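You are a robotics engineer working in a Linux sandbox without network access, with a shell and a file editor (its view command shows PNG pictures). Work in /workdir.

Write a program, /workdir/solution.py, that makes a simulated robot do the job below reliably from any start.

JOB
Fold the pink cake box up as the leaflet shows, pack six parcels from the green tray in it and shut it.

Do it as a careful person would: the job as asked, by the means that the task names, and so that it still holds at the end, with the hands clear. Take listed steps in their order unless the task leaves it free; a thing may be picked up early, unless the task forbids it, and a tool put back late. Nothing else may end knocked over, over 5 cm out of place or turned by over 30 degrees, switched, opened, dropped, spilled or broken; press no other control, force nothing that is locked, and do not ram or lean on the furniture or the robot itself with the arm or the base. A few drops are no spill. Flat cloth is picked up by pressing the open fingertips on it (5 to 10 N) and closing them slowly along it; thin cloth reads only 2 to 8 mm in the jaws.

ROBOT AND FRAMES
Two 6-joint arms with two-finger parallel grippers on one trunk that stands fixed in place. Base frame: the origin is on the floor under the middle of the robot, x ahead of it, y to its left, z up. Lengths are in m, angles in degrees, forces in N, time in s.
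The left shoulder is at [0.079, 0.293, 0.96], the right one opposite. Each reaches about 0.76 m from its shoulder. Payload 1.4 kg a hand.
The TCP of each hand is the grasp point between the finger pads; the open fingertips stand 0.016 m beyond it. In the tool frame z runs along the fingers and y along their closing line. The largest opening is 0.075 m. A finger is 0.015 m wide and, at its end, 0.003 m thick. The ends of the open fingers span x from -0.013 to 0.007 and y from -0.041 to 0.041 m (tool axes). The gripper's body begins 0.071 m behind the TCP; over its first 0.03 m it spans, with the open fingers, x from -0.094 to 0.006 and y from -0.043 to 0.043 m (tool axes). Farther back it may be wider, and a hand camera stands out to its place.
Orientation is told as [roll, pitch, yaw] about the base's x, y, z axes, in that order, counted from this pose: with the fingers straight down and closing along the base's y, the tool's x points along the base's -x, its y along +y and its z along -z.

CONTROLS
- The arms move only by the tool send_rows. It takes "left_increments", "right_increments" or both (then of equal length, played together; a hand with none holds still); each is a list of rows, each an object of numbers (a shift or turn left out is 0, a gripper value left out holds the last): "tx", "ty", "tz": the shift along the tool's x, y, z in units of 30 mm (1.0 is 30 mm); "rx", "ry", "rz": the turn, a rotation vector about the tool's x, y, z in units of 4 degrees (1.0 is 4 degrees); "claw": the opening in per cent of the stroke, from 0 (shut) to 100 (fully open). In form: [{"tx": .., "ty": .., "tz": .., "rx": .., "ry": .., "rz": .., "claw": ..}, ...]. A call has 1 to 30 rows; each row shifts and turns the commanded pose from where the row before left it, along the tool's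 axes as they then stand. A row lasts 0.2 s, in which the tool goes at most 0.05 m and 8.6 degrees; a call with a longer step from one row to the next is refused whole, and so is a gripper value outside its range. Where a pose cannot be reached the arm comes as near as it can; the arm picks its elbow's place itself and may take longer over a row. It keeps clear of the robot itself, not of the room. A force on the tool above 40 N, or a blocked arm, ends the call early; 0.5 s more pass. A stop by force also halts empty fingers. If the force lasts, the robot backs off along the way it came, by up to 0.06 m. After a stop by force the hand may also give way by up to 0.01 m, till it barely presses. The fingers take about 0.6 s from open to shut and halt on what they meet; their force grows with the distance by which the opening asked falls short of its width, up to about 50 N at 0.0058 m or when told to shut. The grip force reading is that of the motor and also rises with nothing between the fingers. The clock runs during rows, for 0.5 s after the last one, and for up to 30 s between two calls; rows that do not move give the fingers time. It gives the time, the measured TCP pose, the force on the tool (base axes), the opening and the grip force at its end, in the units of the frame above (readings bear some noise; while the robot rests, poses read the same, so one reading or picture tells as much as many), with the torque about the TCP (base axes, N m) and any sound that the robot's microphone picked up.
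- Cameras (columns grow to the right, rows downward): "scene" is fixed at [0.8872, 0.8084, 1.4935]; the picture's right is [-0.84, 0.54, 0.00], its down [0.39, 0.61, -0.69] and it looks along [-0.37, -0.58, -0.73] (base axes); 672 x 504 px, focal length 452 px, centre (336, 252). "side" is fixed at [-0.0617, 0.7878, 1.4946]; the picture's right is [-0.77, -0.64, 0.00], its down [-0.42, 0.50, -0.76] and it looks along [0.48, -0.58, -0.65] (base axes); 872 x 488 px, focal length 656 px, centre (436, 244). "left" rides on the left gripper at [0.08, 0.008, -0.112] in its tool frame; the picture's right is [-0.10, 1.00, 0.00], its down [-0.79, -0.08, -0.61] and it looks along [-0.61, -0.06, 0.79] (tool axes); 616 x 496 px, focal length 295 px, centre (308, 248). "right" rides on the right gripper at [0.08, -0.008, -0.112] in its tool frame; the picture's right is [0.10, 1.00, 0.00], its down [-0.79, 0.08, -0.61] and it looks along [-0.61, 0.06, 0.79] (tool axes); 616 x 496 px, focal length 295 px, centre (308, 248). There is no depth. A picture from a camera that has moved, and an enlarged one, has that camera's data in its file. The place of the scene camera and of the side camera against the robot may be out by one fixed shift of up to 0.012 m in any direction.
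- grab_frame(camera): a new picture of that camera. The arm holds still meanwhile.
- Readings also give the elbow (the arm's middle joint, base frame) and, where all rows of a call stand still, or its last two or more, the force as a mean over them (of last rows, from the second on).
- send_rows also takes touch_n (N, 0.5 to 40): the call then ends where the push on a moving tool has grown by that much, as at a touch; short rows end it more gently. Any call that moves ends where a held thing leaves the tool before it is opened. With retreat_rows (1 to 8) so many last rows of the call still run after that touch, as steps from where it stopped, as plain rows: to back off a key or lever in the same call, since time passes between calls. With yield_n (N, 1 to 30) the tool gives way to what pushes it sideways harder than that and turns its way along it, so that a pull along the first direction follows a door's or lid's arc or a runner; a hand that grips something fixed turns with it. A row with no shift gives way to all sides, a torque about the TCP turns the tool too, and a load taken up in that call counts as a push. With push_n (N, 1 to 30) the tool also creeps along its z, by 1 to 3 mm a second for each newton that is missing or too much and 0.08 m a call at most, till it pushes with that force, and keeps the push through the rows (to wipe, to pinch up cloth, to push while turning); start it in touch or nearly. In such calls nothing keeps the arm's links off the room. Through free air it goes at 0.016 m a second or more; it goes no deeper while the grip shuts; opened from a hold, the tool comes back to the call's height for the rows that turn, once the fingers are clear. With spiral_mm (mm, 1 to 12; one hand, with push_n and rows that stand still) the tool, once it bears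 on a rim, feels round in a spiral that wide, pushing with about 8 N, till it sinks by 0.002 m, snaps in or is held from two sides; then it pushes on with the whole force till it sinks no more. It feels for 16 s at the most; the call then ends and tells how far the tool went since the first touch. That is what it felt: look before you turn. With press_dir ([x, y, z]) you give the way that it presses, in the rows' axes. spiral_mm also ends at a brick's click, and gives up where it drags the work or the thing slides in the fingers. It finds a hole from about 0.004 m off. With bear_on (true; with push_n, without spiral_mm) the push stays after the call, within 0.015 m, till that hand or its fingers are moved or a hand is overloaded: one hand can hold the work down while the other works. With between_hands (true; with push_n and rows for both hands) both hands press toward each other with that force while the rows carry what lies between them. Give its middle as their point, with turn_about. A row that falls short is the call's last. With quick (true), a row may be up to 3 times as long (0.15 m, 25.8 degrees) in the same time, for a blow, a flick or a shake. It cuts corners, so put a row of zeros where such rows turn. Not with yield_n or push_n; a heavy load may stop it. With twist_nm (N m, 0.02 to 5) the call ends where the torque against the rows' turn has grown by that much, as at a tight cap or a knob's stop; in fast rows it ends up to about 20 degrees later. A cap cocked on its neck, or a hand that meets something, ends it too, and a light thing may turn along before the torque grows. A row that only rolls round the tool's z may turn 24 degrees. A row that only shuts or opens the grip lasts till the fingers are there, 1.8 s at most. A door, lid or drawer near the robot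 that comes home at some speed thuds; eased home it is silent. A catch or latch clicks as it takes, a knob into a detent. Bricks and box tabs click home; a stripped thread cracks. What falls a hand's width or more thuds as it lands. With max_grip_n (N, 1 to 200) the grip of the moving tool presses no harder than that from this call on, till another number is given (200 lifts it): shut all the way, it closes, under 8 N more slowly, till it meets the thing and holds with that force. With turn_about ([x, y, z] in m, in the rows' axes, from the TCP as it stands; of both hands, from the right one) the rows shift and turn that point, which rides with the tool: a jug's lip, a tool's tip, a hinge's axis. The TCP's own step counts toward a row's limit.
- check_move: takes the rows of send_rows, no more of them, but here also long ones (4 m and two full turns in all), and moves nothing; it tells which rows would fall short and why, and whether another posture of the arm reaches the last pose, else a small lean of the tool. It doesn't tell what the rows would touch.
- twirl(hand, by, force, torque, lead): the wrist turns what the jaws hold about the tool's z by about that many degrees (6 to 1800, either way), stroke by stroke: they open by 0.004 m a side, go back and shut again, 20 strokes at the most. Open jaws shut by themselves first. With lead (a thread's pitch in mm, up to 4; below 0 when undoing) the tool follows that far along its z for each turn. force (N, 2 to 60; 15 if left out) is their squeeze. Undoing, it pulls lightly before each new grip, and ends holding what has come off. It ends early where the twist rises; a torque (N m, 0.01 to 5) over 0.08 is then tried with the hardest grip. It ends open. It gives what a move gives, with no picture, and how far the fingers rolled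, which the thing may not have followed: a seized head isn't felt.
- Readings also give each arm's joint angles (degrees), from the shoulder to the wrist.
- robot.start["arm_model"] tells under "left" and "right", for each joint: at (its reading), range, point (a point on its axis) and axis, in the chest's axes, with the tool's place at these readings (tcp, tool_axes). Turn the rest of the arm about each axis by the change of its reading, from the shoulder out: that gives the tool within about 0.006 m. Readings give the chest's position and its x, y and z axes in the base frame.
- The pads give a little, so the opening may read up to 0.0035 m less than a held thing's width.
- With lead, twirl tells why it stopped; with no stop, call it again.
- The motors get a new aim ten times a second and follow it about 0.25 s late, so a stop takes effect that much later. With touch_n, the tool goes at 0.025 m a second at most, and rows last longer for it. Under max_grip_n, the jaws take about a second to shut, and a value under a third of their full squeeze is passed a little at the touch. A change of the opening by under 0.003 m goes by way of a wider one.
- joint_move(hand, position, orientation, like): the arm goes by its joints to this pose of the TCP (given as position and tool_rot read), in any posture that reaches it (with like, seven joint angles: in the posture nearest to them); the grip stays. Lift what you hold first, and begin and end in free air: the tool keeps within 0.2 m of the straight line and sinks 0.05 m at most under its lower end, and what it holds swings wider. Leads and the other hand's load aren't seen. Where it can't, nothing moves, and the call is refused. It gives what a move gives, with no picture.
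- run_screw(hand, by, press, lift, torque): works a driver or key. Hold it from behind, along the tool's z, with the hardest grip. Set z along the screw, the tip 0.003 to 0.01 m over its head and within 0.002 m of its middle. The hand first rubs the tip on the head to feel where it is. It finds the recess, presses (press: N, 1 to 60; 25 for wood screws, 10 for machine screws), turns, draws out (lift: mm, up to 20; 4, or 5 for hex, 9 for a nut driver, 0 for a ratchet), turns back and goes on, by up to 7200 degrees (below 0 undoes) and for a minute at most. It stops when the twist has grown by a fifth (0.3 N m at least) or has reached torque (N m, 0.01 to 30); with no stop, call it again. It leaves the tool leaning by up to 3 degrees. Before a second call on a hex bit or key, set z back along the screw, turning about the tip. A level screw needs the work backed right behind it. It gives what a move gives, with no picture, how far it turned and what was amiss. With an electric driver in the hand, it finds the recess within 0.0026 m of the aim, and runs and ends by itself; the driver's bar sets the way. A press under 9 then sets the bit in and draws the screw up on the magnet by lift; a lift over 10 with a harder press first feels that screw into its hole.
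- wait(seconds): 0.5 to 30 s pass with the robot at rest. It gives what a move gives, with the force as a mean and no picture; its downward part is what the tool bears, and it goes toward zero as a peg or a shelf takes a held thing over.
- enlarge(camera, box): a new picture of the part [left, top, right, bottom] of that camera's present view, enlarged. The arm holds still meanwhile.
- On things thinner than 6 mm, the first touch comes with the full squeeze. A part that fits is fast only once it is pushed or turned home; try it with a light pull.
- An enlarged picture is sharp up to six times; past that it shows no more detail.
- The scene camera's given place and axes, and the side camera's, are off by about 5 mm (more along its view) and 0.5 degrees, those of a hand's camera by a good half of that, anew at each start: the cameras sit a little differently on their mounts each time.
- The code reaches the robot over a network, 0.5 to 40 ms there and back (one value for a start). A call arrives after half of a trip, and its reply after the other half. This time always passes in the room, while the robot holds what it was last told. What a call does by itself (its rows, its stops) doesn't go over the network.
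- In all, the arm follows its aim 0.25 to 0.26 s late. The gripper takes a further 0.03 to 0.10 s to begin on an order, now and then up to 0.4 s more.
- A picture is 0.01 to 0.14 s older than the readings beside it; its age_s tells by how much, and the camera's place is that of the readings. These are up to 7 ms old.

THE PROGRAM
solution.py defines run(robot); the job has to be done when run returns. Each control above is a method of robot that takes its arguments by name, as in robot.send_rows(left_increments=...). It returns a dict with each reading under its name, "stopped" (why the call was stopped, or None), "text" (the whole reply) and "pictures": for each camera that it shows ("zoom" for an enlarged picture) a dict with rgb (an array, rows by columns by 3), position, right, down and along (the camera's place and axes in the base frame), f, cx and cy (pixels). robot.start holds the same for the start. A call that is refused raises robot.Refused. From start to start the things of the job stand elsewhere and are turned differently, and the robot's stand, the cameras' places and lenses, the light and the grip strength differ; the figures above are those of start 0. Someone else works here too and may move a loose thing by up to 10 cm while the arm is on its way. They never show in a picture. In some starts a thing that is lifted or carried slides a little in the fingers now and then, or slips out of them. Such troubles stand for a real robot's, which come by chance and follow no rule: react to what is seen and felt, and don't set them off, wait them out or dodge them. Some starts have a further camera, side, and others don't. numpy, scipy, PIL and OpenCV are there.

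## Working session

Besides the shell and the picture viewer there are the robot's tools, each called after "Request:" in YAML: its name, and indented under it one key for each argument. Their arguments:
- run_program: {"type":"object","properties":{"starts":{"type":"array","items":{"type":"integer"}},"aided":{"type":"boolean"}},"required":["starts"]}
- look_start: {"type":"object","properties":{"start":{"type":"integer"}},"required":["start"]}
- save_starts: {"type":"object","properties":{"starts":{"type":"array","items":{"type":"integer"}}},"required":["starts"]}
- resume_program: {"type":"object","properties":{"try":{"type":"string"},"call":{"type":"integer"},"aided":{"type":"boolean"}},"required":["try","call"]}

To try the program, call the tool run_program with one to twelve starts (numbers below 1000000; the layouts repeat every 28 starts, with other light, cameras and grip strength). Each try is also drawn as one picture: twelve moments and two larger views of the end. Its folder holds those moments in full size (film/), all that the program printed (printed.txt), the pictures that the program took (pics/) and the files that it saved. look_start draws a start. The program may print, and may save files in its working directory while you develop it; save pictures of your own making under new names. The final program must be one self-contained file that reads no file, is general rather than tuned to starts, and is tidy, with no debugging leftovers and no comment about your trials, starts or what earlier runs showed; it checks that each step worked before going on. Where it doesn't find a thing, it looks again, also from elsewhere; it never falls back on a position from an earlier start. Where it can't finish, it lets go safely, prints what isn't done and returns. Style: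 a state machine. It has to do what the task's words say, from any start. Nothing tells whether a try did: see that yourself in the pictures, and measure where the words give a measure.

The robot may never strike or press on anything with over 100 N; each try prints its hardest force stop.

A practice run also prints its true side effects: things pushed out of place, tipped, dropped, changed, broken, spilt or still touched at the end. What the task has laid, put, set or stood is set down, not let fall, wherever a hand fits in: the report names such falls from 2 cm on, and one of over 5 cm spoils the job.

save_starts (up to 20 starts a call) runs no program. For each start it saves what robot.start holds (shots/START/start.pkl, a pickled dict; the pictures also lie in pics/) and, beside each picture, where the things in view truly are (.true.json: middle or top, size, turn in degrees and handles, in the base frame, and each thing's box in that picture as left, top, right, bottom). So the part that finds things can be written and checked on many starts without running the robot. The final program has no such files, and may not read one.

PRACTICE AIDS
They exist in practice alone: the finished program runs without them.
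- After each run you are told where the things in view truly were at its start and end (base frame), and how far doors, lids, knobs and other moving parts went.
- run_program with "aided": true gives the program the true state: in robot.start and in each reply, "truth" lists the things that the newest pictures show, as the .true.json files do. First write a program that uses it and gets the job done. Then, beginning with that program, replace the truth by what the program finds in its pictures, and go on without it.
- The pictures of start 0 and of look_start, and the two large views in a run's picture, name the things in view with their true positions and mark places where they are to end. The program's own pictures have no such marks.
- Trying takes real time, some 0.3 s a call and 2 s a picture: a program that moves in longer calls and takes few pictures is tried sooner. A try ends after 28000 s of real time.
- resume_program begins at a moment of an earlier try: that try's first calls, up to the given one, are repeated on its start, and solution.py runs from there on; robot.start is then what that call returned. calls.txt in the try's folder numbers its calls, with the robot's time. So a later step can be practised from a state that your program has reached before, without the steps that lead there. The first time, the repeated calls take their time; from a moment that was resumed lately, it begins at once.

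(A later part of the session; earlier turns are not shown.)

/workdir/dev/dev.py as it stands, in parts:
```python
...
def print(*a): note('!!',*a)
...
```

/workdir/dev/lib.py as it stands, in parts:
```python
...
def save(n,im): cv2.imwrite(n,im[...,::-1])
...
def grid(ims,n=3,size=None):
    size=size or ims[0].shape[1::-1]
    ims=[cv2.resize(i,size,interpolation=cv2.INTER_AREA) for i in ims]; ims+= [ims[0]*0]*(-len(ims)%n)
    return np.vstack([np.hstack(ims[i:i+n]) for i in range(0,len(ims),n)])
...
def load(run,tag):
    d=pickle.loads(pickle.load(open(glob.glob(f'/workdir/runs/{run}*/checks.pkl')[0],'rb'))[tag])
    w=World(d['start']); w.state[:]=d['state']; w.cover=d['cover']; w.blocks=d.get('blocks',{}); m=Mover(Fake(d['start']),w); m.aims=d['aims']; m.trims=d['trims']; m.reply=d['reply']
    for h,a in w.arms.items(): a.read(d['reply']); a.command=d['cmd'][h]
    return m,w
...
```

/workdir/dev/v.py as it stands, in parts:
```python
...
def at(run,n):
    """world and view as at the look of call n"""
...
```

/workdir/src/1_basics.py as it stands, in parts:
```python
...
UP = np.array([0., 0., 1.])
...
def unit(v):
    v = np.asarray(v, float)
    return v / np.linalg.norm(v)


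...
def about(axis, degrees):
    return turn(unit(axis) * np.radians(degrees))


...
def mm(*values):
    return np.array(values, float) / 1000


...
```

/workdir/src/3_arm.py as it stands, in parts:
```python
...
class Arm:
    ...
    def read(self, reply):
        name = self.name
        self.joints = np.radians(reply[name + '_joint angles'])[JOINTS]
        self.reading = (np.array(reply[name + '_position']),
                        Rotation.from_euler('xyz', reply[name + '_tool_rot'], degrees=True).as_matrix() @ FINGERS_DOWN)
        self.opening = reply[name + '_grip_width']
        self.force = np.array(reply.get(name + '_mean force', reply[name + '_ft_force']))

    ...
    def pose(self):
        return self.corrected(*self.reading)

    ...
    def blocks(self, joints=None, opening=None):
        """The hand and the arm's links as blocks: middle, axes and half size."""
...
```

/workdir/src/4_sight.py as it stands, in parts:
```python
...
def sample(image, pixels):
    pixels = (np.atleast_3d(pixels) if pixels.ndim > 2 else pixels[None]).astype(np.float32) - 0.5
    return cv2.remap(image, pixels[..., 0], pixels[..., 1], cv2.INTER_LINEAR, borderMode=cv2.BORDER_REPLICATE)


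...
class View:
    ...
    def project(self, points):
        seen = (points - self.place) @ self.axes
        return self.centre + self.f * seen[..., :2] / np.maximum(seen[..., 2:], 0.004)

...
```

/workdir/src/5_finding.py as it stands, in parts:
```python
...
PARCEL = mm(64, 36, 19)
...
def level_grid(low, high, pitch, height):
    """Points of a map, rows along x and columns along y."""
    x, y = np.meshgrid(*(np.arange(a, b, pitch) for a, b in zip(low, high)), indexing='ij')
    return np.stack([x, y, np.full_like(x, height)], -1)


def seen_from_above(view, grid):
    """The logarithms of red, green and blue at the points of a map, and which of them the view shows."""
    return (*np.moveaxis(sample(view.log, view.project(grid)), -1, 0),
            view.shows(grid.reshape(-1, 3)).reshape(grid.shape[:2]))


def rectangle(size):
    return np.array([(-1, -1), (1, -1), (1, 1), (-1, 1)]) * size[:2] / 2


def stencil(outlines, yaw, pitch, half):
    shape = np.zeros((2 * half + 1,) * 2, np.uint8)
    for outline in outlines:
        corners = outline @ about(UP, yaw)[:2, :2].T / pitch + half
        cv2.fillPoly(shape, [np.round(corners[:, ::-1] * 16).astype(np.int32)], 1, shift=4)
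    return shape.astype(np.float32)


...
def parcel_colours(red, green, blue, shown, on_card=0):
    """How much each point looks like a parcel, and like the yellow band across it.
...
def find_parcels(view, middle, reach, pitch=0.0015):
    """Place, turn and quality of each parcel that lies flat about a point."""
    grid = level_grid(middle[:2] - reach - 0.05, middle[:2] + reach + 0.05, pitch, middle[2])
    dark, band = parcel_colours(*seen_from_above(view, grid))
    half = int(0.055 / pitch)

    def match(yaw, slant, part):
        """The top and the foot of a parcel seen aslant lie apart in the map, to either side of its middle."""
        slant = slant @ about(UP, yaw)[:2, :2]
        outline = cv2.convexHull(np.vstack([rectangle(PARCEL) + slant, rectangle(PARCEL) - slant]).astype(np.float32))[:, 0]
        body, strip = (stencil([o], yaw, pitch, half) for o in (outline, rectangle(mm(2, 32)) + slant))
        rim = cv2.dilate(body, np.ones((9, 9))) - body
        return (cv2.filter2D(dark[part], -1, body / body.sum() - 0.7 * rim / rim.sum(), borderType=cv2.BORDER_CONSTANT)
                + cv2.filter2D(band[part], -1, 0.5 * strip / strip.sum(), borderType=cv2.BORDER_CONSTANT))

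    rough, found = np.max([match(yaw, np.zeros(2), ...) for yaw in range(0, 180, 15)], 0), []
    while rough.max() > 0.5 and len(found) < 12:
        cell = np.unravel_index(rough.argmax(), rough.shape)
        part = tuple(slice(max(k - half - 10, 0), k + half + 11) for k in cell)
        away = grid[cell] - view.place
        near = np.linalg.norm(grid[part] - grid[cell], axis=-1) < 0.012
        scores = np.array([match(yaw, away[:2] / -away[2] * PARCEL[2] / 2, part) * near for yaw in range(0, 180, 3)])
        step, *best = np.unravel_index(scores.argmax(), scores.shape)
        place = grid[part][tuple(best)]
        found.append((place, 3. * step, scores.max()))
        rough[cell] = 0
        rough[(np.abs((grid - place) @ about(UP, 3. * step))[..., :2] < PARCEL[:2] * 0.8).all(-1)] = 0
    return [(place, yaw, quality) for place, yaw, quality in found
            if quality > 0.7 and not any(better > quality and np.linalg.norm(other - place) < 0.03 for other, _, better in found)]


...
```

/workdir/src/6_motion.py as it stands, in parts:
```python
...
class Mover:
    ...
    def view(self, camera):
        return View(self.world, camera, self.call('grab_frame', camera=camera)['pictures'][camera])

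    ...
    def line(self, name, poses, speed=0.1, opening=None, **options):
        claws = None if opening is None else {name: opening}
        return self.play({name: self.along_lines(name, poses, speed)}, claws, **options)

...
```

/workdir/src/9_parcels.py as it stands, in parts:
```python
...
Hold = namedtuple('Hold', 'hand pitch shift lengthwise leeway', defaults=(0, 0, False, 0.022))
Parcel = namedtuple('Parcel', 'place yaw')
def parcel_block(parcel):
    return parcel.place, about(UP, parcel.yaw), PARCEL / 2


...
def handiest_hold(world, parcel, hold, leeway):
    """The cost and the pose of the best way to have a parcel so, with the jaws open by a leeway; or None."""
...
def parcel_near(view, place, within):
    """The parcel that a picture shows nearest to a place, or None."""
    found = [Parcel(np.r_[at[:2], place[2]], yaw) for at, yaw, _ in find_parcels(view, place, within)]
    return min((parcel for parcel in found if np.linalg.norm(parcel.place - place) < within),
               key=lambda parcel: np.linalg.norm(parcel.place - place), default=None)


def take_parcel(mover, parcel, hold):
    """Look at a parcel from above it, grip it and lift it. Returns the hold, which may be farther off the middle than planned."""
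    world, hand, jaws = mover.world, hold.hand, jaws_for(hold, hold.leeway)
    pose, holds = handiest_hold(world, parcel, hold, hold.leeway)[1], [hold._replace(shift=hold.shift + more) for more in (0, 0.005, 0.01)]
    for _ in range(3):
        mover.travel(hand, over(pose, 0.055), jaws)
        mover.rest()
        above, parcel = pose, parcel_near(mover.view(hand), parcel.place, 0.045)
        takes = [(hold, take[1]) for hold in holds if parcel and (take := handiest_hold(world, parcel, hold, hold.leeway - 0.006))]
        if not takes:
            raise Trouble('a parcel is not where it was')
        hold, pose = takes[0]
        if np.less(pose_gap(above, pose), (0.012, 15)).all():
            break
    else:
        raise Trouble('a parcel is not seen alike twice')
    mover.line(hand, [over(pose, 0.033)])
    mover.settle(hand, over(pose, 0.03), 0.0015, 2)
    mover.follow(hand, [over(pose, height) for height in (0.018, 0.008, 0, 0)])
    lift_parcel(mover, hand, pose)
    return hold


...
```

```bash
cd /workdir; cat /tmp/c1.py; cat dev/lib.py; cat dev/v.py | head -60; grep -n "STATE\|!!" runs/077_start163/log.txt | sed -n 1,200p | tail -40
```

```text
__name__='x'
exec(open('/workdir/dev/v.py').read())
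import functools
opened=functools.lru_cache(2)(opened)
exec(open('/workdir/src/5_finding.py').read().replace("if quality > 0.7 and","if quality > 0.3 and").replace("rough.max() > 0.5","rough.max() > 0.3"))
ims=[]
for a in sys.argv[1:]:
    r,n=a.split(':'); r=r.replace('_','_start'); n=int(n); d,st,log,L=opened(r); C=pickle.load(open(d+'/checks.pkl','rb')); c=pickle.loads(C[max(k for k in C if k<n)])
    w,v,e=at(r,n); arm=w.arms[e['args']['camera']]; W=[Parcel(*x) for x in c['job']['waiting']]; p=min(W,key=lambda p:np.linalg.norm(p.place-arm.pose[0]))
    print(a,arm.name,'tcp',arm.pose[0].round(3),arm.pose[1][:,2],'expected',p.place.round(3),p.yaw,[(x.round(3),y,round(float(q),2)) for x,y,q in find_parcels(v,p.place,.045)],[t['centre'] for t in e['reply'].get('truth',[]) if t['name']=='parcel' and np.linalg.norm(t['centre']-p.place)<.12]); ims.append(v.rgb)
    g = level_grid(p.place[:2] - .095, p.place[:2] + .095, .0015, p.place[2])
    dark, band = parcel_colours(*seen_from_above(v, g)); ims.append(np.repeat((dark*255).astype('u1')[...,None],3,2))
save('/tmp/a.png',grid(ims,4,(460,370)))
import glob,pickle,sys,time
for _f in sorted(glob.glob('/workdir/src/*.py')): exec(compile(open(_f).read(),_f,'exec'))
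np.set_printoptions(suppress=True,linewidth=200,precision=2)
def save(n,im): cv2.imwrite(n,im[...,::-1])
def overlay(w,v):
    im=v.rgb.copy(); E=w.edges(v,w.frames())
    for u,b in zip(E.pixels,E.banded): cv2.circle(im,(int(u[0]),int(u[1])),1,(0,255,255) if b else (0,0,255),-1)
    cs,_=cv2.findContours(v.hidden.astype('u1'),cv2.RETR_LIST,cv2.CHAIN_APPROX_SIMPLE); cv2.drawContours(im,cs,-1,(0,255,0),1)
    return im
def grid(ims,n=3,size=None):
    size=size or ims[0].shape[1::-1]
    ims=[cv2.resize(i,size,interpolation=cv2.INTER_AREA) for i in ims]; ims+= [ims[0]*0]*(-len(ims)%n)
    return np.vstack([np.hstack(ims[i:i+n]) for i in range(0,len(ims),n)])
class Fake:
    def __init__(s,start): s.start=start
def load(run,tag):
    d=pickle.loads(pickle.load(open(glob.glob(f'/workdir/runs/{run}*/checks.pkl')[0],'rb'))[tag])
    w=World(d['start']); w.state[:]=d['state']; w.cover=d['cover']; w.blocks=d.get('blocks',{}); m=Mover(Fake(d['start']),w); m.aims=d['aims']; m.trims=d['trims']; m.reply=d['reply']
    for h,a in w.arms.items(): a.read(d['reply']); a.command=d['cmd'][h]
    return m,w
def looks(run):
    start,L=pickle.load(open(glob.glob(f'/workdir/runs/{run}*/looks.pkl')[0],'rb'))
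    return start,L
def at_look(start,l):
    w=World(start); w.state[:]=l['state']; w.cover=l['cover'].astype('f8')
    for h,a in w.arms.items(): a.read(l['reply'])
    return w,View(w,l['cam'],l['pic'])
SHORT={'near':'left side','far':'right side','near wing':'left lid wing','far wing':'right lid wing','rim':'wall top','inner':'inner wall','front':'front wall','back':'back wall','near front ear':'left front ear','far front ear':'right front ear','near back ear':'left back ear','far back ear':'right back ear','lid':'box lid','tuck':'tuck'}
def tnow(l,part):
    r=[t['now'] for t in l['truth'] or [] if t['name'].endswith(SHORT.get(part,part)) and 'now' in t]
    return r[0] if r else None
import json
def start(k): return pickle.load(open(f'/workdir/shots/{k}/start.pkl','rb'))
def truth(k):
    T=[]
    for f in sorted(glob.glob(f'/workdir/shots/{k}/pics/*.true.json')):
        d=json.load(open(f))
        for t in (d if isinstance(d,list) else d.get('things')):
            if not any(t['name']==u['name'] and t.get('centre')==u.get('centre') for u in T): T.append(t)
    return T
def thing(k,name): return [t for t in truth(k) if t['name']==name]
"""v.py run n0 n1 [hinges,...] : per-call trace"""
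import sys
exec(open('/workdir/dev/lib.py').read())
SHORT['tuck']='lid flap'
def opened(run):
    d=sorted(glob.glob(f'/workdir/runs/{run}*'))[0]; st,pics,log,L=pickle.load(open(d+'/log.pkl','rb')); st['pictures']=pics
    return d,st,log,L
def true_angles(truth): return {k:t['now'] for k,v in SHORT.items() for t in truth or [] if t['name'].endswith(v) and 'now' in t}
def true_box(truth): return next(([*t['centre'],t['yaw'],t['tilt']] for t in truth or [] if t['name']=='pink cake box'),None)
def ab(k): return ''.join(x[0] for x in k.split()) if ' ' in k else k[:3]
def at(run,n):
    """world and view as at the look of call n"""
    d,st,log,L=opened(run); l=[l for l in L if l['n']==n]; w=World(st); e=[e for e in log if e['n']==n][0]
    if l: w.state[:]=l[0]['state']; w.cover=l[0]['cover'].astype('f8'); w.loose={(h,) if isinstance(h,str) else h:(a.reshape(len(a),-1),b) for h,(a,b) in l[0]['loose'].items()}
    else: w.state[:]=e['state']
    r=[x for x in log if x['n']<=n and 'left_position' in x['reply']][-1]['reply']
    for a in w.arms.values(): a.read(r)
    shots=[x['n'] for x in log if x['call'] in('grab_frame','enlarge')]; fs=sorted(glob.glob(d+'/pics/*.png'),key=lambda f:int(f.split('/')[-1].split('_')[0]))
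    fs=[f for f in fs if not f.split('/')[-1].startswith('000')]; f=fs[shots.index(n)] if len(fs)==len(shots) else fs[-len(shots):][shots.index(n)]; p=json.load(open(f[:-4]+'.json')); p['rgb']=cv2.imread(f)[...,::-1].copy()
    for k in('position','right','down','along'): p[k]=np.array(p[k])
    return w,View(w,e['args']['camera'],p),e
if __name__=='__main__':
    d,st,log,L=opened(sys.argv[1]); w=World(st); H=sys.argv[4].split(',') if len(sys.argv)>4 else []; I=lambda v:' '.join('%.0f'%x for x in v)
    for e in log:
        if int(sys.argv[2])<=e['n']<=int(sys.argv[3]) and e['call'] in('send_rows','wait'):
            r=e['reply']; w.state[:]=e['state']; T=true_angles(r.get('truth')); B=true_box(r.get('truth'))
            fn=[x for x in e['where'] if x[0] not in('call','play','follow','run','line','rest','grip')][0]; s='%d %s'%(e['n'],fn[0][:9])
            hands=[h for h in w.arms if h+'_increments' in e['args']]
            if not hands and e['args'].get('seconds',0)<1: continue
            for h in hands or ['left']:
                a=w.arms[h]; a.read(r); p,R=a.pose
                tips=[w.in_box(p+R@[0,k*a.opening/2,.016])*1e3+[0,0,1.5] for k in((1,-1) if a.opening>.002 else (0,))]
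                s+=' %s%s [%s] F[%s] w%.1f/%.0f'%(h[0],e['args'].get(h+'_increments',''),'|'.join(map(I,tips)),I(a.force@w.box_axes),a.opening*1e3,r[h+'_finger_force'])
            if B: s+=' box[%s]'%I([*(w.in_box(B[:3])*1e3),B[3]-w.box_lie[2]])
            print(s,*['%s=%.0f'%(ab(k),v) for k,v in T.items() if ab(k) in H],(r['stopped'] or '')[11:17])
120:536 STATE put t=933 [442 258 -16] nea=89 nw=92 bac=41 ffe=90 nbe=89 tuc=66
122:544 STATE take t=943 [442 262 -16] nea=89 far=89 nw=92 rim=81 inn=98 fro=90 nfe=90 ffe=90
123:553 STATE put t=961 [442 262 -16] nea=89 far=89 rim=81 inn=98 fro=90 nfe=90 ffe=90 fbe=90
125:561 STATE take t=971 [442 258 -17] nea=89 nw=92 rim=81 inn=98 bac=41 nfe=90 nbe=89 fbe=90
126:565 !! Trying to pack the parcels: a parcel is not where it was
127:565 STATE recover t=981 [442 258 -17] nea=89 nw=92 bac=41 ffe=90 nbe=89 tuc=66
129:571 STATE count t=993 [442 258 -16] nea=89 nw=92 fw=93 bac=41 nbe=89 fbe=90 tuc=66
130:602 STATE take t=1067 [442 258 -16] nea=89 far=89 rim=81 inn=98 fro=90 nfe=90 ffe=90 nbe=89
131:606 !! Trying to pack the parcels: a parcel is not where it was
132:606 STATE recover t=1080 [442 258 -16] nea=89 nw=92 bac=41 ffe=90 nbe=89 tuc=66
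134:612 STATE count t=1092 [442 258 -16] nea=89 nw=92 fw=93 bac=41 nbe=89 fbe=90 tuc=66
135:643 STATE take t=1166 [442 258 -16] nea=89 far=89 rim=81 inn=98 fro=90 nfe=90 ffe=90 nbe=89
136:647 !! Trying to pack the parcels: a parcel is not where it was
137:647 STATE recover t=1178 [442 258 -16] nea=89 nw=92 bac=41 ffe=90 nbe=89 tuc=66
139:653 STATE count t=1190 [442 258 -16] nea=89 nw=92 fw=93 bac=41 nbe=89 fbe=90 tuc=66
140:684 STATE take t=1263 [442 258 -16] nea=89 far=89 rim=81 inn=98 fro=90 nfe=90 ffe=90 nbe=89
141:688 !! Trying to pack the parcels: a parcel is not where it was
142:688 STATE recover t=1275 [442 258 -16] nea=89 nw=92 bac=41 ffe=90 nbe=89 tuc=66
144:694 STATE count t=1287 [442 258 -16] nea=89 nw=92 fw=93 bac=41 nbe=89 fbe=90 tuc=66
145:725 STATE take t=1360 [442 258 -16] nea=89 far=89 rim=81 inn=98 fro=90 nfe=90 ffe=90 nbe=89
146:729 !! Trying to pack the parcels: a parcel is not where it was
147:729 STATE recover t=1372 [442 258 -16] nea=89 nw=92 bac=41 ffe=90 nbe=89 tuc=66
149:735 STATE count t=1384 [442 258 -16] nea=89 nw=92 fw=93 bac=41 nbe=89 fbe=90 tuc=66
150:766 STATE take t=1458 [442 258 -16] nea=89 far=89 rim=81 inn=98 fro=90 nfe=90 ffe=90 nbe=89
151:770 !! Trying to pack the parcels: a parcel is not where it was
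152:770 STATE recover t=1470 [442 258 -16] nea=89 nw=92 bac=41 ffe=90 nbe=89 tuc=66
154:776 STATE count t=1482 [442 258 -16] nea=89 nw=92 fw=93 bac=41 nbe=89 fbe=90 tuc=66
155:807 STATE take t=1556 [442 258 -16] nea=89 far=89 rim=81 inn=98 fro=90 nfe=90 ffe=90 nbe=89
156:811 !! Trying to pack the parcels: a parcel is not where it was
157:811 STATE recover t=1568 [442 258 -16] nea=89 nw=92 bac=41 ffe=90 nbe=89 tuc=66
159:817 STATE count t=1580 [442 259 -16] nea=89 nw=92 fw=93 bac=41 nbe=89 fbe=90 tuc=66
160:848 STATE take t=1654 [442 259 -16] nea=89 far=89 rim=81 inn=98 fro=90 nfe=90 ffe=90 nbe=89
161:852 !! Trying to pack the parcels: a parcel is not where it was
162:852 STATE recover t=1666 [442 259 -16] nea=89 nw=92 bac=41 ffe=90 nbe=89 tuc=66
164:858 STATE count t=1678 [442 258 -16] nea=89 nw=92 fw=93 bac=41 nbe=89 fbe=90 tuc=66
165:889 STATE take t=1752 [442 258 -16] nea=89 far=89 rim=81 inn=98 fro=90 nfe=90 ffe=90 nbe=89
166:893 !! Trying to pack the parcels: a parcel is not where it was
167:893 STATE give_up t=1764 [442 258 -16] nea=89 nw=92 bac=41 ffe=90 nbe=89 tuc=66
168:893 !! Not done: pack the parcels, shut the lid
169:893 STATE leave t=1764 [442 258 -16] nea=89 nw=92 bac=41 ffe=90 nbe=89 tuc=66
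```

```bash
cd /workdir; cat > /tmp/d1.py <<'E'
__name__='x'
exec(open('/workdir/dev/v.py').read())
import functools
opened=functools.lru_cache(2)(opened)
r='077_start163'
d,st,log,L=opened(r); C=pickle.load(open(d+'/checks.pkl','rb'))
for n in (565,606,647,688):
    k=max(k for k in C if k<n); c=pickle.loads(C[k])
    w,v,e=at(r,n); arm=w.arms['right']; W=[Parcel(*x) for x in c['job']['waiting']]; p=min(W,key=lambda p:np.linalg.norm(p.place-arm.pose[0]))
    print(n,'waiting',[(x.place.round(3),x.yaw) for x in W])
    f=parcel_near(v,p.place,.045); print(' cam',v.place.round(3),'tcp',arm.pose[0].round(4),'seen',f and (f.place.round(4)*1e3,f.yaw),'exp',p.place*1e3,p.yaw)
    print(' truth',[(np.array(t['centre'])*1e3,t['yaw']) for t in e['reply'].get('truth',[]) if t['name']=='parcel'])
    m,w2=load(r,k); w2.blocks={'beyond':w2.blocks['beyond'],**dict(enumerate(parcel_block(x) for x in W if x is not p))}
    for P in (p,f):
        print('  ',[(pitch,sh,lw,round(h[0],1)) for lw in (False,True) for sh in (0,.009,.015,.02,.025) for pitch in (24,36,42,46,50) if (h:=handiest_hold(w2,P,Hold('right',pitch,sh,lw,0.012),0.006))])
E
timeout 500 python3 /tmp/d1.py
```

```text
565 waiting [(array([ 0.7 , -0.04,  0.73]), np.float64(96.0)), (array([ 0.55, -0.14,  0.73]), np.float64(96.0)), (array([ 0.63, -0.14,  0.73]), np.float64(102.0)), (array([ 0.71, -0.13,  0.73]), np.float64(96.0))]
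 cam [ 0.53 -0.07  0.82] tcp [ 0.66 -0.05  0.8 ] seen (array([719. , -34.5, 733. ]), np.float64(99.0)) exp [703. -37. 733.] 96.0
 truth [(array([506., 279., 732.]), -108.0), (array([407., 309., 732.]), -107.0), (array([ 548., -148.,  733.]), -91.0), (array([ 703., -139.,  733.]), -90.0), (array([ 625., -144.,  733.]), -82.0), (array([698., -45., 733.]), -85.0)]
   [(46, 0.015, True, np.float64(13.6)), (46, 0.02, True, np.float64(10.6)), (42, 0.025, True, np.float64(18.5)), (46, 0.025, True, np.float64(10.6))]
   []
606 waiting [(array([ 0.56, -0.14,  0.73]), np.float64(93.0)), (array([ 0.64, -0.14,  0.73]), np.float64(102.0)), (array([ 0.7 , -0.03,  0.73]), np.float64(93.0)), (array([ 0.71, -0.13,  0.73]), np.float64(96.0))]
 cam [ 0.53 -0.06  0.82] tcp [ 0.67 -0.04  0.8 ] seen (array([721.7, -34.3, 733. ]), np.float64(99.0)) exp [699.67 -33.81 733.  ] 93.0
 truth [(array([506., 279., 732.]), -108.0), (array([407., 309., 732.]), -107.0), (array([ 548., -148.,  733.]), -91.0), (array([ 703., -139.,  733.]), -90.0), (array([ 625., -144.,  733.]), -82.0), (array([698., -45., 733.]), -85.0)]
   [(46, 0.009, True, np.float64(20.3)), (46, 0.015, True, np.float64(12.4)), (46, 0.02, True, np.float64(10.6)), (42, 0.025, True, np.float64(16.8)), (46, 0.025, True, np.float64(10.6))]
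   []
647 waiting [(array([ 0.63, -0.14,  0.73]), np.float64(102.0)), (array([ 0.56, -0.14,  0.73]), np.float64(90.0)), (array([ 0.71, -0.13,  0.73]), np.float64(90.0)), (array([ 0.7 , -0.04,  0.73]), np.float64(93.0))]
 cam [ 0.53 -0.06  0.82] tcp [ 0.66 -0.04  0.8 ] seen (array([718.8, -34.3, 733. ]), np.float64(99.0)) exp [699.76 -35.31 733.  ] 93.0
 truth [(array([506., 279., 732.]), -108.0), (array([407., 309., 732.]), -107.0), (array([ 548., -148.,  733.]), -91.0), (array([ 703., -139.,  733.]), -90.0), (array([ 625., -144.,  733.]), -82.0), (array([698., -45., 733.]), -85.0)]
   [(46, 0.009, True, np.float64(19.3)), (46, 0.015, True, np.float64(11.8)), (46, 0.02, True, np.float64(10.6)), (42, 0.025, True, np.float64(16.0)), (46, 0.025, True, np.float64(10.6))]
   []
688 waiting [(array([ 0.56, -0.14,  0.73]), np.float64(90.0)), (array([ 0.63, -0.14,  0.73]), np.float64(102.0)), (array([ 0.7 , -0.04,  0.73]), np.float64(96.0)), (array([ 0.71, -0.13,  0.73]), np.float64(96.0))]
 cam [ 0.53 -0.07  0.82] tcp [ 0.66 -0.04  0.8 ] seen (array([719. , -34.5, 733. ]), np.float64(99.0)) exp [704.5 -37.  733. ] 96.0
 truth [(array([506., 279., 732.]), -108.0), (array([407., 309., 732.]), -107.0), (array([ 548., -148.,  733.]), -91.0), (array([ 703., -139.,  733.]), -90.0), (array([ 625., -144.,  733.]), -82.0), (array([698., -45., 733.]), -85.0)]
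   [(46, 0.015, True, np.float64(15.3)), (46, 0.02, True, np.float64(10.6)), (42, 0.025, True, np.float64(20.9)), (46, 0.025, True, np.float64(10.6))]
   []
```

```bash
cd /workdir; cat > /tmp/d2.py <<'E'
__name__='x'
exec(open('/workdir/dev/v.py').read())
r='077_start163'
w,v,e=at(r,565)
im=cv2.resize(v.rgb,None,fx=3,fy=3,interpolation=cv2.INTER_CUBIC)
def box(p,yaw,col):
    C=np.array(list(product((-1,1),repeat=3)))
    U=v.project(np.array(p)+(C*PARCEL/2)@about(UP,yaw).T)*3+1
    for i in range(8):
        for j in range(i):
            if np.abs(C[i]-C[j]).sum()==2: cv2.line(im,tuple(U[i].astype(int)),tuple(U[j].astype(int)),col,1)
box([.719,-.0345,.733],99,(255,0,0))
box([.703,-.037,.733],96,(0,0,255))
print(find_parcels(v,np.array([.68,-.1,.733]),.1))
u=(v.project(np.array([[.71,-.035,.733]]))[0]*3).astype(int)
save('/tmp/a.png',im[max(u[1]-350,0):u[1]+350,max(u[0]-450,0):u[0]+650])
E
timeout 500 python3 /tmp/d2.py
```

```text
[(array([ 0.72, -0.13,  0.73]), np.float64(90.0), np.float32(0.9689133)), (array([ 0.72, -0.04,  0.73]), np.float64(96.0), np.float32(1.2064981))]
```

View /tmp/a.png

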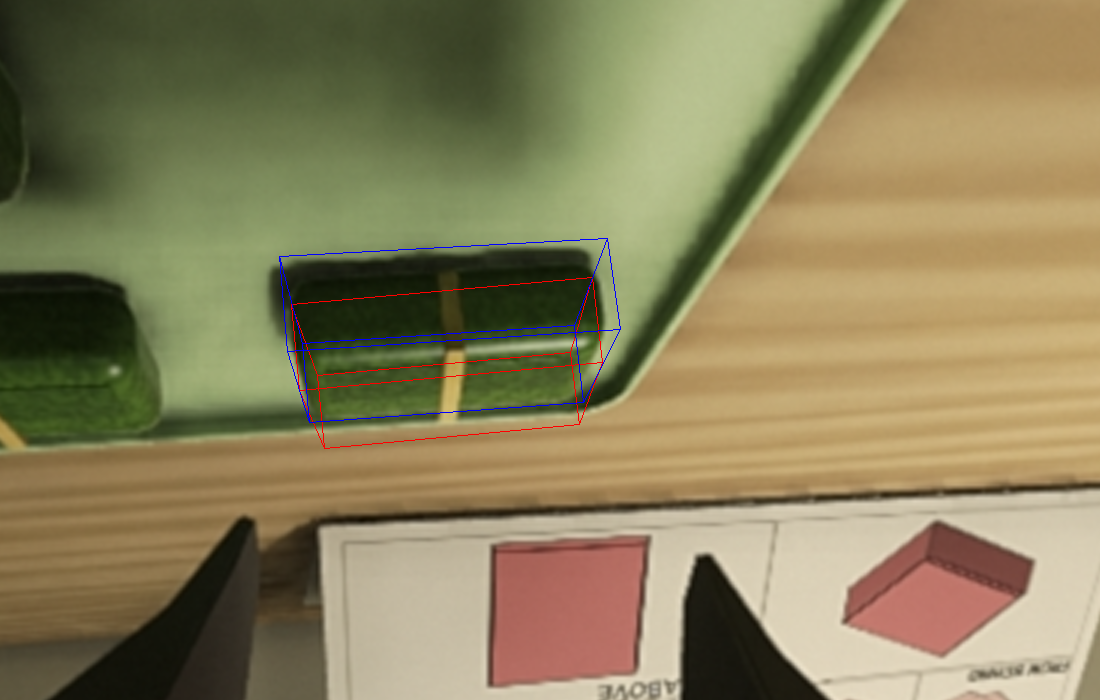

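```bash
cd /workdir; cp -r src bak/src_077b; cat > /tmp/d3.py <<'E'
__name__='x'
exec(open('/workdir/dev/v.py').read())
import functools
opened=functools.lru_cache(1)(opened)
S=open('/workdir/src/5_finding.py').read()
G0=dict(globals()); exec(S,G0)
S1=S.replace("body, strip = (stencil([o], yaw, pitch, half) for o in (outline, rectangle(mm(2, 32)) + slant))","body, top, strip = (stencil([o], yaw, pitch, half) for o in (outline, rectangle(PARCEL) + slant, rectangle(mm(2, 32)) + slant))").replace("body / body.sum() - 0.7","(body + top) / (body + top).sum() - 0.7")
assert S1!=S
G1=dict(globals()); exec(S1,G1)
out=[]
for r in sys.argv[1:]:
    d,st,log,L=opened(r); C=pickle.load(open(d+'/checks.pkl','rb'))
    for e in log:
        if e['call']=='grab_frame' and any(x[0]=='take_parcel' for x in e['where']):
            n=e['n']; c=pickle.loads(C[max(k for k in C if k<n)])
            w,v,e=at(r,n); arm=w.arms[e['args']['camera']]; W=[Parcel(*x) for x in c['job']['waiting']]; p=min(W,key=lambda p:np.linalg.norm(p.place-arm.pose[0]))
            res=[min(G['find_parcels'](v,p.place,.045),key=lambda f:np.linalg.norm(f[0]-p.place),default=None) for G in (G0,G1)]
            if res[0] is None or res[1] is None: print(r,n,res); continue
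            a=p.place-v.place; u=unit(a[:2]); gr=np.degrees(np.arctan2(-a[2],np.linalg.norm(a[:2])))
            T=min([np.array(t['centre']) for t in e['reply'].get('truth',[]) if t['name']=='parcel'] or [p.place*np.nan],key=lambda t:np.linalg.norm(t-p.place))
            print(r[-3:],n,arm.name[0],'graze %.0f'%gr,'exp %.0f'%((p.place-T)[:2]@u*1e3),*['| %.0f yaw %.0f q %.2f'%((f[0]-T)[:2]@u*1e3,f[1],f[2]) for f in res],flush=True)
E
(timeout 550 python3 /tmp/d3.py 077_start163 077_start140 077_start146 077_start147 077_start149 077_start150 > /tmp/o1.txt &  timeout 550 python3 /tmp/d3.py 077_start151 077_start152 077_start153 077_start155 077_start157 077_start161 > /tmp/o2.txt; wait); cat /tmp/o1.txt /tmp/o2.txt | sort -k5 -n | awk '$5<48' ; cat /tmp/o1.txt /tmp/o2.txt | wc -l
```

```text
077_start146 604 [None, None]
163 729 r graze 25 exp 6 | 23 yaw 105 q 1.14 | 23 yaw 105 q 1.10
163 770 r graze 25 exp 8 | 23 yaw 99 q 1.16 | 23 yaw 99 q 1.11
163 811 r graze 25 exp 4 | 22 yaw 102 q 1.13 | 22 yaw 102 q 1.09
163 565 r graze 26 exp 6 | 23 yaw 99 q 1.14 | 23 yaw 99 q 1.10
163 647 r graze 26 exp 3 | 22 yaw 99 q 1.16 | 22 yaw 99 q 1.12
163 688 r graze 26 exp 8 | 23 yaw 99 q 1.16 | 23 yaw 99 q 1.13
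163 893 r graze 26 exp 8 | 23 yaw 96 q 1.18 | 23 yaw 96 q 1.14
163 606 r graze 27 exp 3 | 25 yaw 99 q 1.14 | 7 yaw 102 q 1.12
163 852 r graze 27 exp 3 | 24 yaw 102 q 1.16 | 24 yaw 90 q 1.12
153 673 r graze 38 exp 9 | 7 yaw 18 q 1.17 | 7 yaw 18 q 1.20
149 607 r graze 46 exp 7 | 1 yaw 168 q 1.26 | -0 yaw 165 q 1.30
146
```

```bash
cd /workdir; cat > /tmp/d4.py <<'E'
__name__='x'
exec(open('/workdir/dev/v.py').read())
r='077_start163'
w,v,e=at(r,565)
p=np.array([.703,-.037,.733])
g = level_grid(p[:2] - .095, p[:2] + .095, .0015, p[2])
R,G,B,sh=seen_from_above(v,g)
dark,band=parcel_colours(R,G,B,sh)
rgb=np.clip(sample(v.rgb.astype('f4'),v.project(g)),0,255).astype('u1')
gray=lambda a:np.repeat((np.clip(a,0,1)*255).astype('u1')[...,None],3,2)
save('/tmp/a.png',grid([rgb,gray(dark),gray(band),gray(sh*1.),gray((G-B)/.8),gray((G-R)/.5)],3,(380,380)))
for i in range(30,110,3): print(i,round(g[i,63,0],3),rgb[i,55],(G-B)[i,55].round(2),(G-R)[i,55].round(2),dark[i,55].round(2))
E
timeout 500 python3 /tmp/d4.py
```

```text
30 0.653 [126 141  93] 0.34 0.09 0.0
33 0.657 [131 146  97] 0.33 0.09 0.0
36 0.662 [135 151 100] 0.34 0.1 0.0
39 0.666 [133 148  99] 0.33 0.09 0.0
42 0.671 [116 129  88] 0.31 0.09 0.0
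45 0.675 [27 31 18] 0.25 0.07 0.0
48 0.68 [14 21  4] 0.46 0.17 0.57
51 0.684 [21 31  9] 0.49 0.18 0.91
54 0.689 [22 33 10] 0.49 0.21 0.86
57 0.693 [25 36 12] 0.51 0.21 0.94
60 0.698 [25 36 11] 0.51 0.19 1.0
63 0.702 [31 45 17] 0.51 0.22 1.0
66 0.707 [48 66 27] 0.54 0.22 1.0
69 0.711 [ 97 114  70] 0.38 0.13 1.0
72 0.716 [75 97 44] 0.57 0.2 1.0
75 0.72 [70 89 43] 0.51 0.17 1.0
78 0.725 [62 80 35] 0.56 0.19 1.0
81 0.729 [63 80 34] 0.57 0.18 1.0
84 0.734 [72 92 40] 0.58 0.19 1.0
87 0.738 [ 82 104  46] 0.59 0.19 1.0
90 0.743 [ 88 109  50] 0.57 0.17 1.0
93 0.747 [82 97 53] 0.45 0.13 0.61
96 0.752 [105 115  74] 0.36 0.08 0.0
99 0.756 [171 162 116] 0.28 -0.05 0.0
102 0.761 [163 137  92] 0.32 -0.15 0.0
105 0.765 [154 125  82] 0.34 -0.18 0.0
108 0.77 [158 128  84] 0.34 -0.17 0.0
```

View /tmp/a.png

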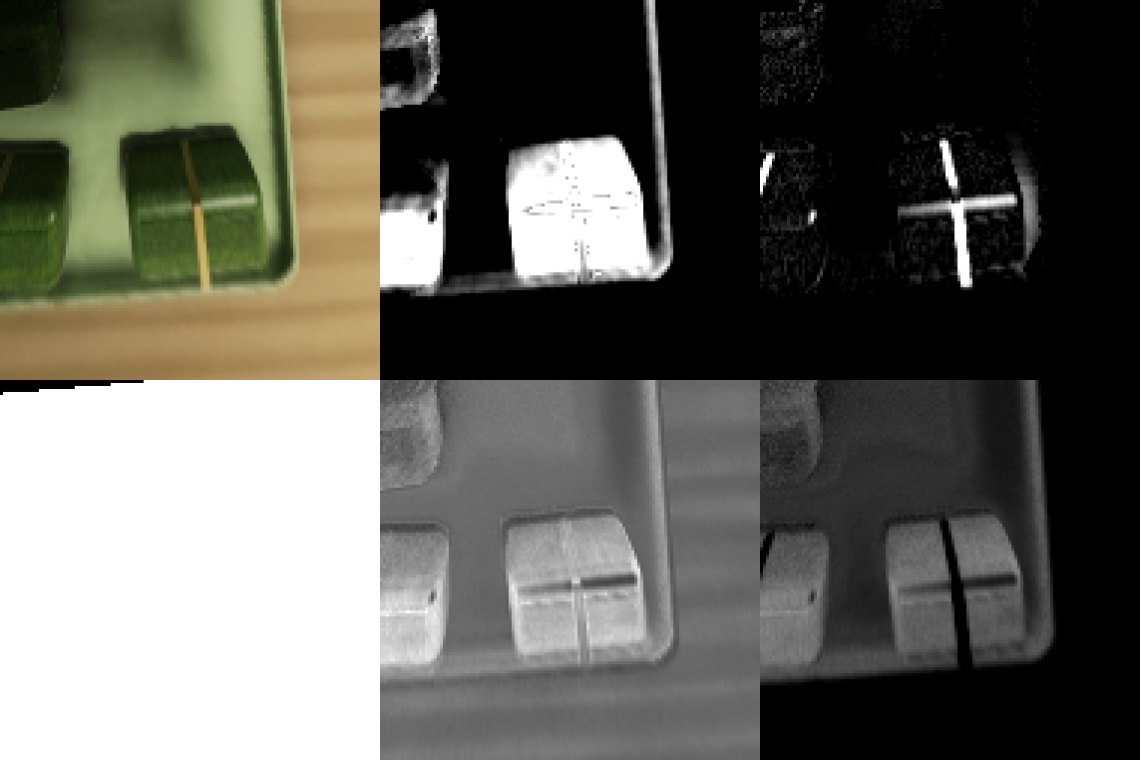

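```bash
cd /workdir; cat dev/ed.py; python3 - <<'E'
p='/workdir/src/5_finding.py'; s=open(p).read()
a=s.index("    half = int(0.055 / pitch)"); b=s.index("        step, *best = np.unravel_index")
s=s[:a]+'''    half = int(0.06 / pitch)

    def match(yaw, eye, part):
        """The top and the foot of a parcel seen aslant lie apart in the map, to either side of its middle."""
        eye = eye @ about(UP, yaw)
        foot, top, strip = (eye[:2] + (rectangle(size) - eye[:2]) / (1 - side * PARCEL[2] / 2 / eye[2])
                            for size, side in ((PARCEL, -1), (PARCEL, 1), (mm(2, 32), 1)))
        outline = cv2.convexHull(np.vstack([foot, top]).astype(np.float32))[:, 0]
        body, strip = (stencil([o], yaw, pitch, half) for o in (outline, strip))
        rim = cv2.dilate(body, np.ones((9, 9))) - body
        return (cv2.filter2D(dark[part], -1, body / body.sum() - 0.7 * rim / rim.sum(), borderType=cv2.BORDER_CONSTANT)
                + cv2.filter2D(band[part], -1, 0.5 * strip / strip.sum(), borderType=cv2.BORDER_CONSTANT))

    rough, found = np.max([match(yaw, 10 * UP, ...) for yaw in range(0, 180, 15)], 0), []
    while rough.max() > 0.5 and len(found) < 12:
        cell = np.unravel_index(rough.argmax(), rough.shape)
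        eye = view.place - grid[cell]
        doubt = np.clip(0.012 * np.linalg.norm(eye[:2]) / eye[2], 0.012, 0.025)
        part = tuple(slice(max(k - half - 16, 0), k + half + 17) for k in cell)
        near = np.linalg.norm(grid[part] - grid[cell], axis=-1) < doubt
        scores = np.array([match(yaw, eye, part) * near for yaw in range(0, 180, 3)])
'''+s[b:]
open(p,'w').write(s)
E
python3 - <<'E'
s=open('/tmp/d3.py').read()
a=s.index("S=open("); b=s.index("out=[]")
s=s[:a]+"G0=dict(globals()); exec(open('/workdir/bak/src_077b/5_finding.py').read(),G0); G1=globals()\n"+s[b:]
open('/tmp/d3.py','w').write(s)
E
(timeout 550 python3 /tmp/d3.py 077_start163 077_start140 077_start146 077_start147 077_start149 077_start150 > /tmp/o1.txt &  timeout 550 python3 /tmp/d3.py 077_start151 077_start152 077_start153 077_start155 077_start157 077_start161 > /tmp/o2.txt; wait); cat /tmp/o1.txt /tmp/o2.txt | sort -k5 -n | awk '$5<54' ; echo; cat /tmp/o1.txt /tmp/o2.txt | awk '{d=$9-$15; if (d<0) d=-d; e=$11-$17; if (e<0) e=-e; q=$13-$19; if (d>2|| (e>3&&e<170) || q>0.04) print}' | grep -v "^163"
```

```text
def sub(f,a,b,n=1):
    f='/workdir/'+f; s=open(f).read(); assert s.count(a)>=1,(f,a); assert n==0 or s.count(a)==1,('many',f,a); open(f,'w').write(s.replace(a,b))
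def cut(f,a,b,new):
    f='/workdir/'+f; s=open(f).read(); i=s.index(a); j=s.index(b,i) if b else len(s); open(f,'w').write(s[:i]+new+s[j:])
def add(f,new): open('/workdir/'+f,'a').write(new)
S,F,M,FO,L,P,J,A='src/4_sight.py','src/5_finding.py','src/6_motion.py','src/7_folds.py','src/8_lid.py','src/9_parcels.py','src/9z_job.py','src/3_arm.py'
077_start146 604 [None, None]
163 729 r graze 25 exp 6 | 23 yaw 105 q 1.14 | 9 yaw 99 q 1.22
163 770 r graze 25 exp 8 | 23 yaw 99 q 1.16 | 9 yaw 93 q 1.23
163 811 r graze 25 exp 4 | 22 yaw 102 q 1.13 | 10 yaw 99 q 1.21
163 565 r graze 26 exp 6 | 23 yaw 99 q 1.14 | 9 yaw 99 q 1.22
163 647 r graze 26 exp 3 | 22 yaw 99 q 1.16 | 8 yaw 93 q 1.23
163 688 r graze 26 exp 8 | 23 yaw 99 q 1.16 | 9 yaw 93 q 1.22
163 893 r graze 26 exp 8 | 23 yaw 96 q 1.18 | 12 yaw 96 q 1.24
163 606 r graze 27 exp 3 | 25 yaw 99 q 1.14 | 11 yaw 96 q 1.24
163 852 r graze 27 exp 3 | 24 yaw 102 q 1.16 | 12 yaw 93 q 1.23
153 673 r graze 38 exp 9 | 7 yaw 18 q 1.17 | 4 yaw 18 q 1.14
149 607 r graze 46 exp 7 | 1 yaw 168 q 1.26 | -0 yaw 165 q 1.24
149 535 r graze 48 exp -1 | -0 yaw 174 q 1.27 | -1 yaw 171 q 1.24
149 604 r graze 48 exp 7 | 0 yaw 168 q 1.26 | -2 yaw 165 q 1.23
153 568 r graze 48 exp 5 | 7 yaw 18 q 0.96 | 7 yaw 18 q 0.93
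153 603 r graze 48 exp 10 | 11 yaw 27 q 0.92 | 10 yaw 27 q 0.89
163 531 r graze 48 exp 11 | 11 yaw 87 q 1.03 | 11 yaw 96 q 1.09
147 519 r graze 49 exp 0 | -0 yaw 78 q 0.93 | -0 yaw 78 q 0.94
150 758 r graze 49 exp -8 | -7 yaw 39 q 1.25 | -8 yaw 42 q 1.25
163 499 r graze 49 exp 6 | 8 yaw 93 q 1.13 | 7 yaw 96 q 1.13

140 632 l graze 66 exp 3 | 4 yaw 48 q 1.31 | 3 yaw 45 q 1.25
140 650 r graze 57 exp -6 | -4 yaw 141 q 1.27 | -4 yaw 135 q 1.26
140 667 l graze 66 exp 5 | 5 yaw 48 q 1.28 | 4 yaw 42 q 1.23
140 685 r graze 57 exp -7 | -1 yaw 138 q 1.33 | -4 yaw 132 q 1.32
140 703 l graze 66 exp 5 | 6 yaw 48 q 1.31 | 4 yaw 45 q 1.24
140 739 l graze 66 exp 5 | 4 yaw 48 q 1.30 | 4 yaw 45 q 1.24
140 776 l graze 66 exp 0 | 4 yaw 48 q 1.31 | 3 yaw 45 q 1.25
140 811 l graze 65 exp -0 | 5 yaw 48 q 1.30 | 4 yaw 42 q 1.26
146 534 l graze 66 exp 2 | -1 yaw 48 q 1.30 | -1 yaw 45 q 1.26
146 569 l graze 65 exp 1 | -0 yaw 48 q 1.28 | 1 yaw 51 q 1.23
146 658 r graze 55 exp -3 | -1 yaw 165 q 1.29 | -1 yaw 168 q 1.25
146 676 l graze 66 exp -2 | 0 yaw 48 q 1.30 | -1 yaw 45 q 1.24
146 695 r graze 55 exp -2 | -0 yaw 165 q 1.19 | -2 yaw 165 q 1.15
146 712 l graze 65 exp -3 | -1 yaw 48 q 1.28 | 0 yaw 51 q 1.23
146 748 l graze 65 exp -2 | -1 yaw 48 q 1.30 | 0 yaw 51 q 1.25
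149 502 r graze 58 exp 1 | -0 yaw 168 q 1.27 | -0 yaw 165 q 1.23
149 518 l graze 66 exp -1 | 0 yaw 51 q 1.29 | -1 yaw 45 q 1.25
149 552 l graze 65 exp 1 | -1 yaw 48 q 1.30 | -1 yaw 45 q 1.25
149 570 r graze 57 exp 0 | 1 yaw 174 q 1.28 | 1 yaw 171 q 1.24
149 586 l graze 65 exp -1 | -0 yaw 48 q 1.32 | -1 yaw 45 q 1.26
149 659 l graze 65 exp -2 | 0 yaw 48 q 1.31 | -1 yaw 45 q 1.26
149 697 l graze 65 exp -2 | 1 yaw 48 q 1.29 | 0 yaw 51 q 1.24
150 611 r graze 57 exp -4 | -5 yaw 42 q 1.19 | -6 yaw 45 q 1.15
150 629 l graze 66 exp 0 | 0 yaw 48 q 1.29 | 1 yaw 51 q 1.20
150 648 r graze 58 exp -2 | -4 yaw 48 q 1.28 | -5 yaw 45 q 1.24
150 666 l graze 66 exp 5 | 1 yaw 54 q 1.28 | 1 yaw 48 q 1.22
150 703 l graze 66 exp 4 | -0 yaw 48 q 1.29 | -0 yaw 48 q 1.24
150 739 l graze 66 exp 3 | 0 yaw 54 q 1.24 | -1 yaw 48 q 1.18
150 776 l graze 66 exp -1 | 1 yaw 48 q 1.28 | 0 yaw 45 q 1.20
150 794 r graze 58 exp -3 | -7 yaw 45 q 1.25 | -7 yaw 51 q 1.21
150 811 l graze 66 exp 0 | -0 yaw 48 q 1.28 | 1 yaw 51 q 1.21
151 539 r graze 57 exp -8 | -10 yaw 177 q 1.25 | -12 yaw 171 q 1.22
151 555 l graze 66 exp 6 | 4 yaw 48 q 1.27 | 4 yaw 45 q 1.23
151 590 l graze 66 exp 2 | 5 yaw 45 q 1.25 | 4 yaw 45 q 1.20
151 608 r graze 56 exp -8 | -10 yaw 6 q 1.25 | -12 yaw 0 q 1.23
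151 625 l graze 66 exp 2 | 6 yaw 48 q 1.27 | 5 yaw 42 q 1.21
151 708 l graze 66 exp 4 | 5 yaw 48 q 1.26 | 4 yaw 45 q 1.20
151 726 r graze 56 exp -11 | -12 yaw 177 q 1.27 | -12 yaw 174 q 1.23
151 743 l graze 66 exp 0 | 4 yaw 51 q 1.27 | 4 yaw 51 q 1.20
151 760 r graze 56 exp -13 | -11 yaw 3 q 1.31 | -13 yaw 0 q 1.27
151 777 l graze 65 exp 3 | 5 yaw 48 q 1.26 | 4 yaw 45 q 1.21
152 484 r graze 56 exp -9 | -7 yaw 138 q 1.33 | -8 yaw 135 q 1.29
152 502 l graze 66 exp 6 | 6 yaw 48 q 1.30 | 6 yaw 45 q 1.24
152 537 l graze 67 exp 10 | 7 yaw 54 q 1.26 | 7 yaw 48 q 1.21
152 553 r graze 56 exp -8 | -5 yaw 129 q 1.31 | -5 yaw 135 q 1.29
152 609 l graze 66 exp 7 | 8 yaw 48 q 1.31 | 6 yaw 45 q 1.24
152 627 r graze 56 exp -5 | -7 yaw 138 q 1.28 | -7 yaw 135 q 1.24
152 645 l graze 66 exp 8 | 7 yaw 48 q 1.29 | 7 yaw 48 q 1.24
152 663 r graze 56 exp -6 | -6 yaw 138 q 1.32 | -7 yaw 141 q 1.28
152 681 l graze 66 exp 4 | 6 yaw 48 q 1.33 | 7 yaw 51 q 1.25
152 700 r graze 56 exp -4 | -8 yaw 132 q 1.33 | -8 yaw 132 q 1.28
152 717 l graze 66 exp 6 | 5 yaw 48 q 1.29 | 6 yaw 45 q 1.24
153 551 l graze 67 exp -5 | -5 yaw 48 q 1.30 | -5 yaw 48 q 1.26
153 585 l graze 66 exp -6 | -6 yaw 48 q 1.30 | -5 yaw 48 q 1.26
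153 621 l graze 67 exp -7 | -7 yaw 48 q 1.32 | -7 yaw 45 q 1.26
153 654 l graze 66 exp -5 | -6 yaw 48 q 1.29 | -7 yaw 45 q 1.24
153 673 r graze 38 exp 9 | 7 yaw 18 q 1.17 | 4 yaw 18 q 1.14
153 691 l graze 66 exp -6 | -6 yaw 48 q 1.30 | -6 yaw 45 q 1.26
153 726 l graze 67 exp -7 | -7 yaw 48 q 1.30 | -7 yaw 45 q 1.24
155 594 r graze 57 exp 5 | 3 yaw 114 q 1.26 | 3 yaw 111 q 1.19
155 612 l graze 67 exp 1 | -2 yaw 51 q 1.31 | -2 yaw 54 q 1.25
155 629 r graze 57 exp -4 | 2 yaw 123 q 1.34 | -1 yaw 126 q 1.31
155 648 l graze 67 exp -7 | -2 yaw 48 q 1.30 | -1 yaw 48 q 1.24
155 666 r graze 57 exp 3 | 3 yaw 114 q 1.25 | 3 yaw 117 q 1.19
155 684 l graze 67 exp -3 | -2 yaw 54 q 1.31 | -2 yaw 51 q 1.27
155 720 l graze 67 exp -5 | -1 yaw 51 q 1.30 | -2 yaw 51 q 1.24
155 756 l graze 67 exp -6 | -0 yaw 48 q 1.28 | -0 yaw 51 q 1.24
155 774 r graze 56 exp -3 | 2 yaw 123 q 1.34 | 2 yaw 126 q 1.29
155 792 l graze 67 exp -4 | -0 yaw 48 q 1.29 | -0 yaw 51 q 1.25
157 541 l graze 66 exp 1 | 2 yaw 48 q 1.32 | 3 yaw 51 q 1.28
157 559 r graze 56 exp -1 | 1 yaw 66 q 1.18 | -1 yaw 57 q 1.16
157 577 l graze 66 exp 3 | 3 yaw 48 q 1.33 | 2 yaw 51 q 1.27
157 595 r graze 56 exp -1 | -1 yaw 60 q 1.27 | -1 yaw 54 q 1.22
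157 613 l graze 65 exp 2 | 3 yaw 48 q 1.35 | 2 yaw 51 q 1.28
157 631 r graze 57 exp -0 | -2 yaw 51 q 1.22 | -2 yaw 51 q 1.18
157 649 l graze 67 exp 3 | 3 yaw 54 q 1.33 | 2 yaw 51 q 1.27
157 684 l graze 66 exp 1 | 3 yaw 48 q 1.32 | 2 yaw 54 q 1.26
157 703 r graze 56 exp -1 | -1 yaw 57 q 1.25 | 0 yaw 57 q 1.20
157 719 l graze 66 exp 2 | 2 yaw 48 q 1.34 | 2 yaw 51 q 1.29
161 608 r graze 56 exp 2 | 1 yaw 87 q 1.18 | 1 yaw 90 q 1.14
161 627 l graze 64 exp 3 | 2 yaw 48 q 1.30 | 2 yaw 51 q 1.24
161 646 r graze 56 exp -0 | 1 yaw 72 q 1.13 | -0 yaw 78 q 1.11
161 664 l graze 64 exp 2 | 1 yaw 48 q 1.29 | -1 yaw 45 q 1.23
161 699 l graze 64 exp 3 | -0 yaw 48 q 1.28 | 2 yaw 51 q 1.23
161 736 l graze 64 exp 2 | 2 yaw 54 q 1.28 | 2 yaw 51 q 1.23
161 754 r graze 56 exp 0 | 1 yaw 84 q 1.21 | 1 yaw 81 q 1.17
161 772 l graze 64 exp 2 | 0 yaw 48 q 1.28 | 1 yaw 51 q 1.21
```

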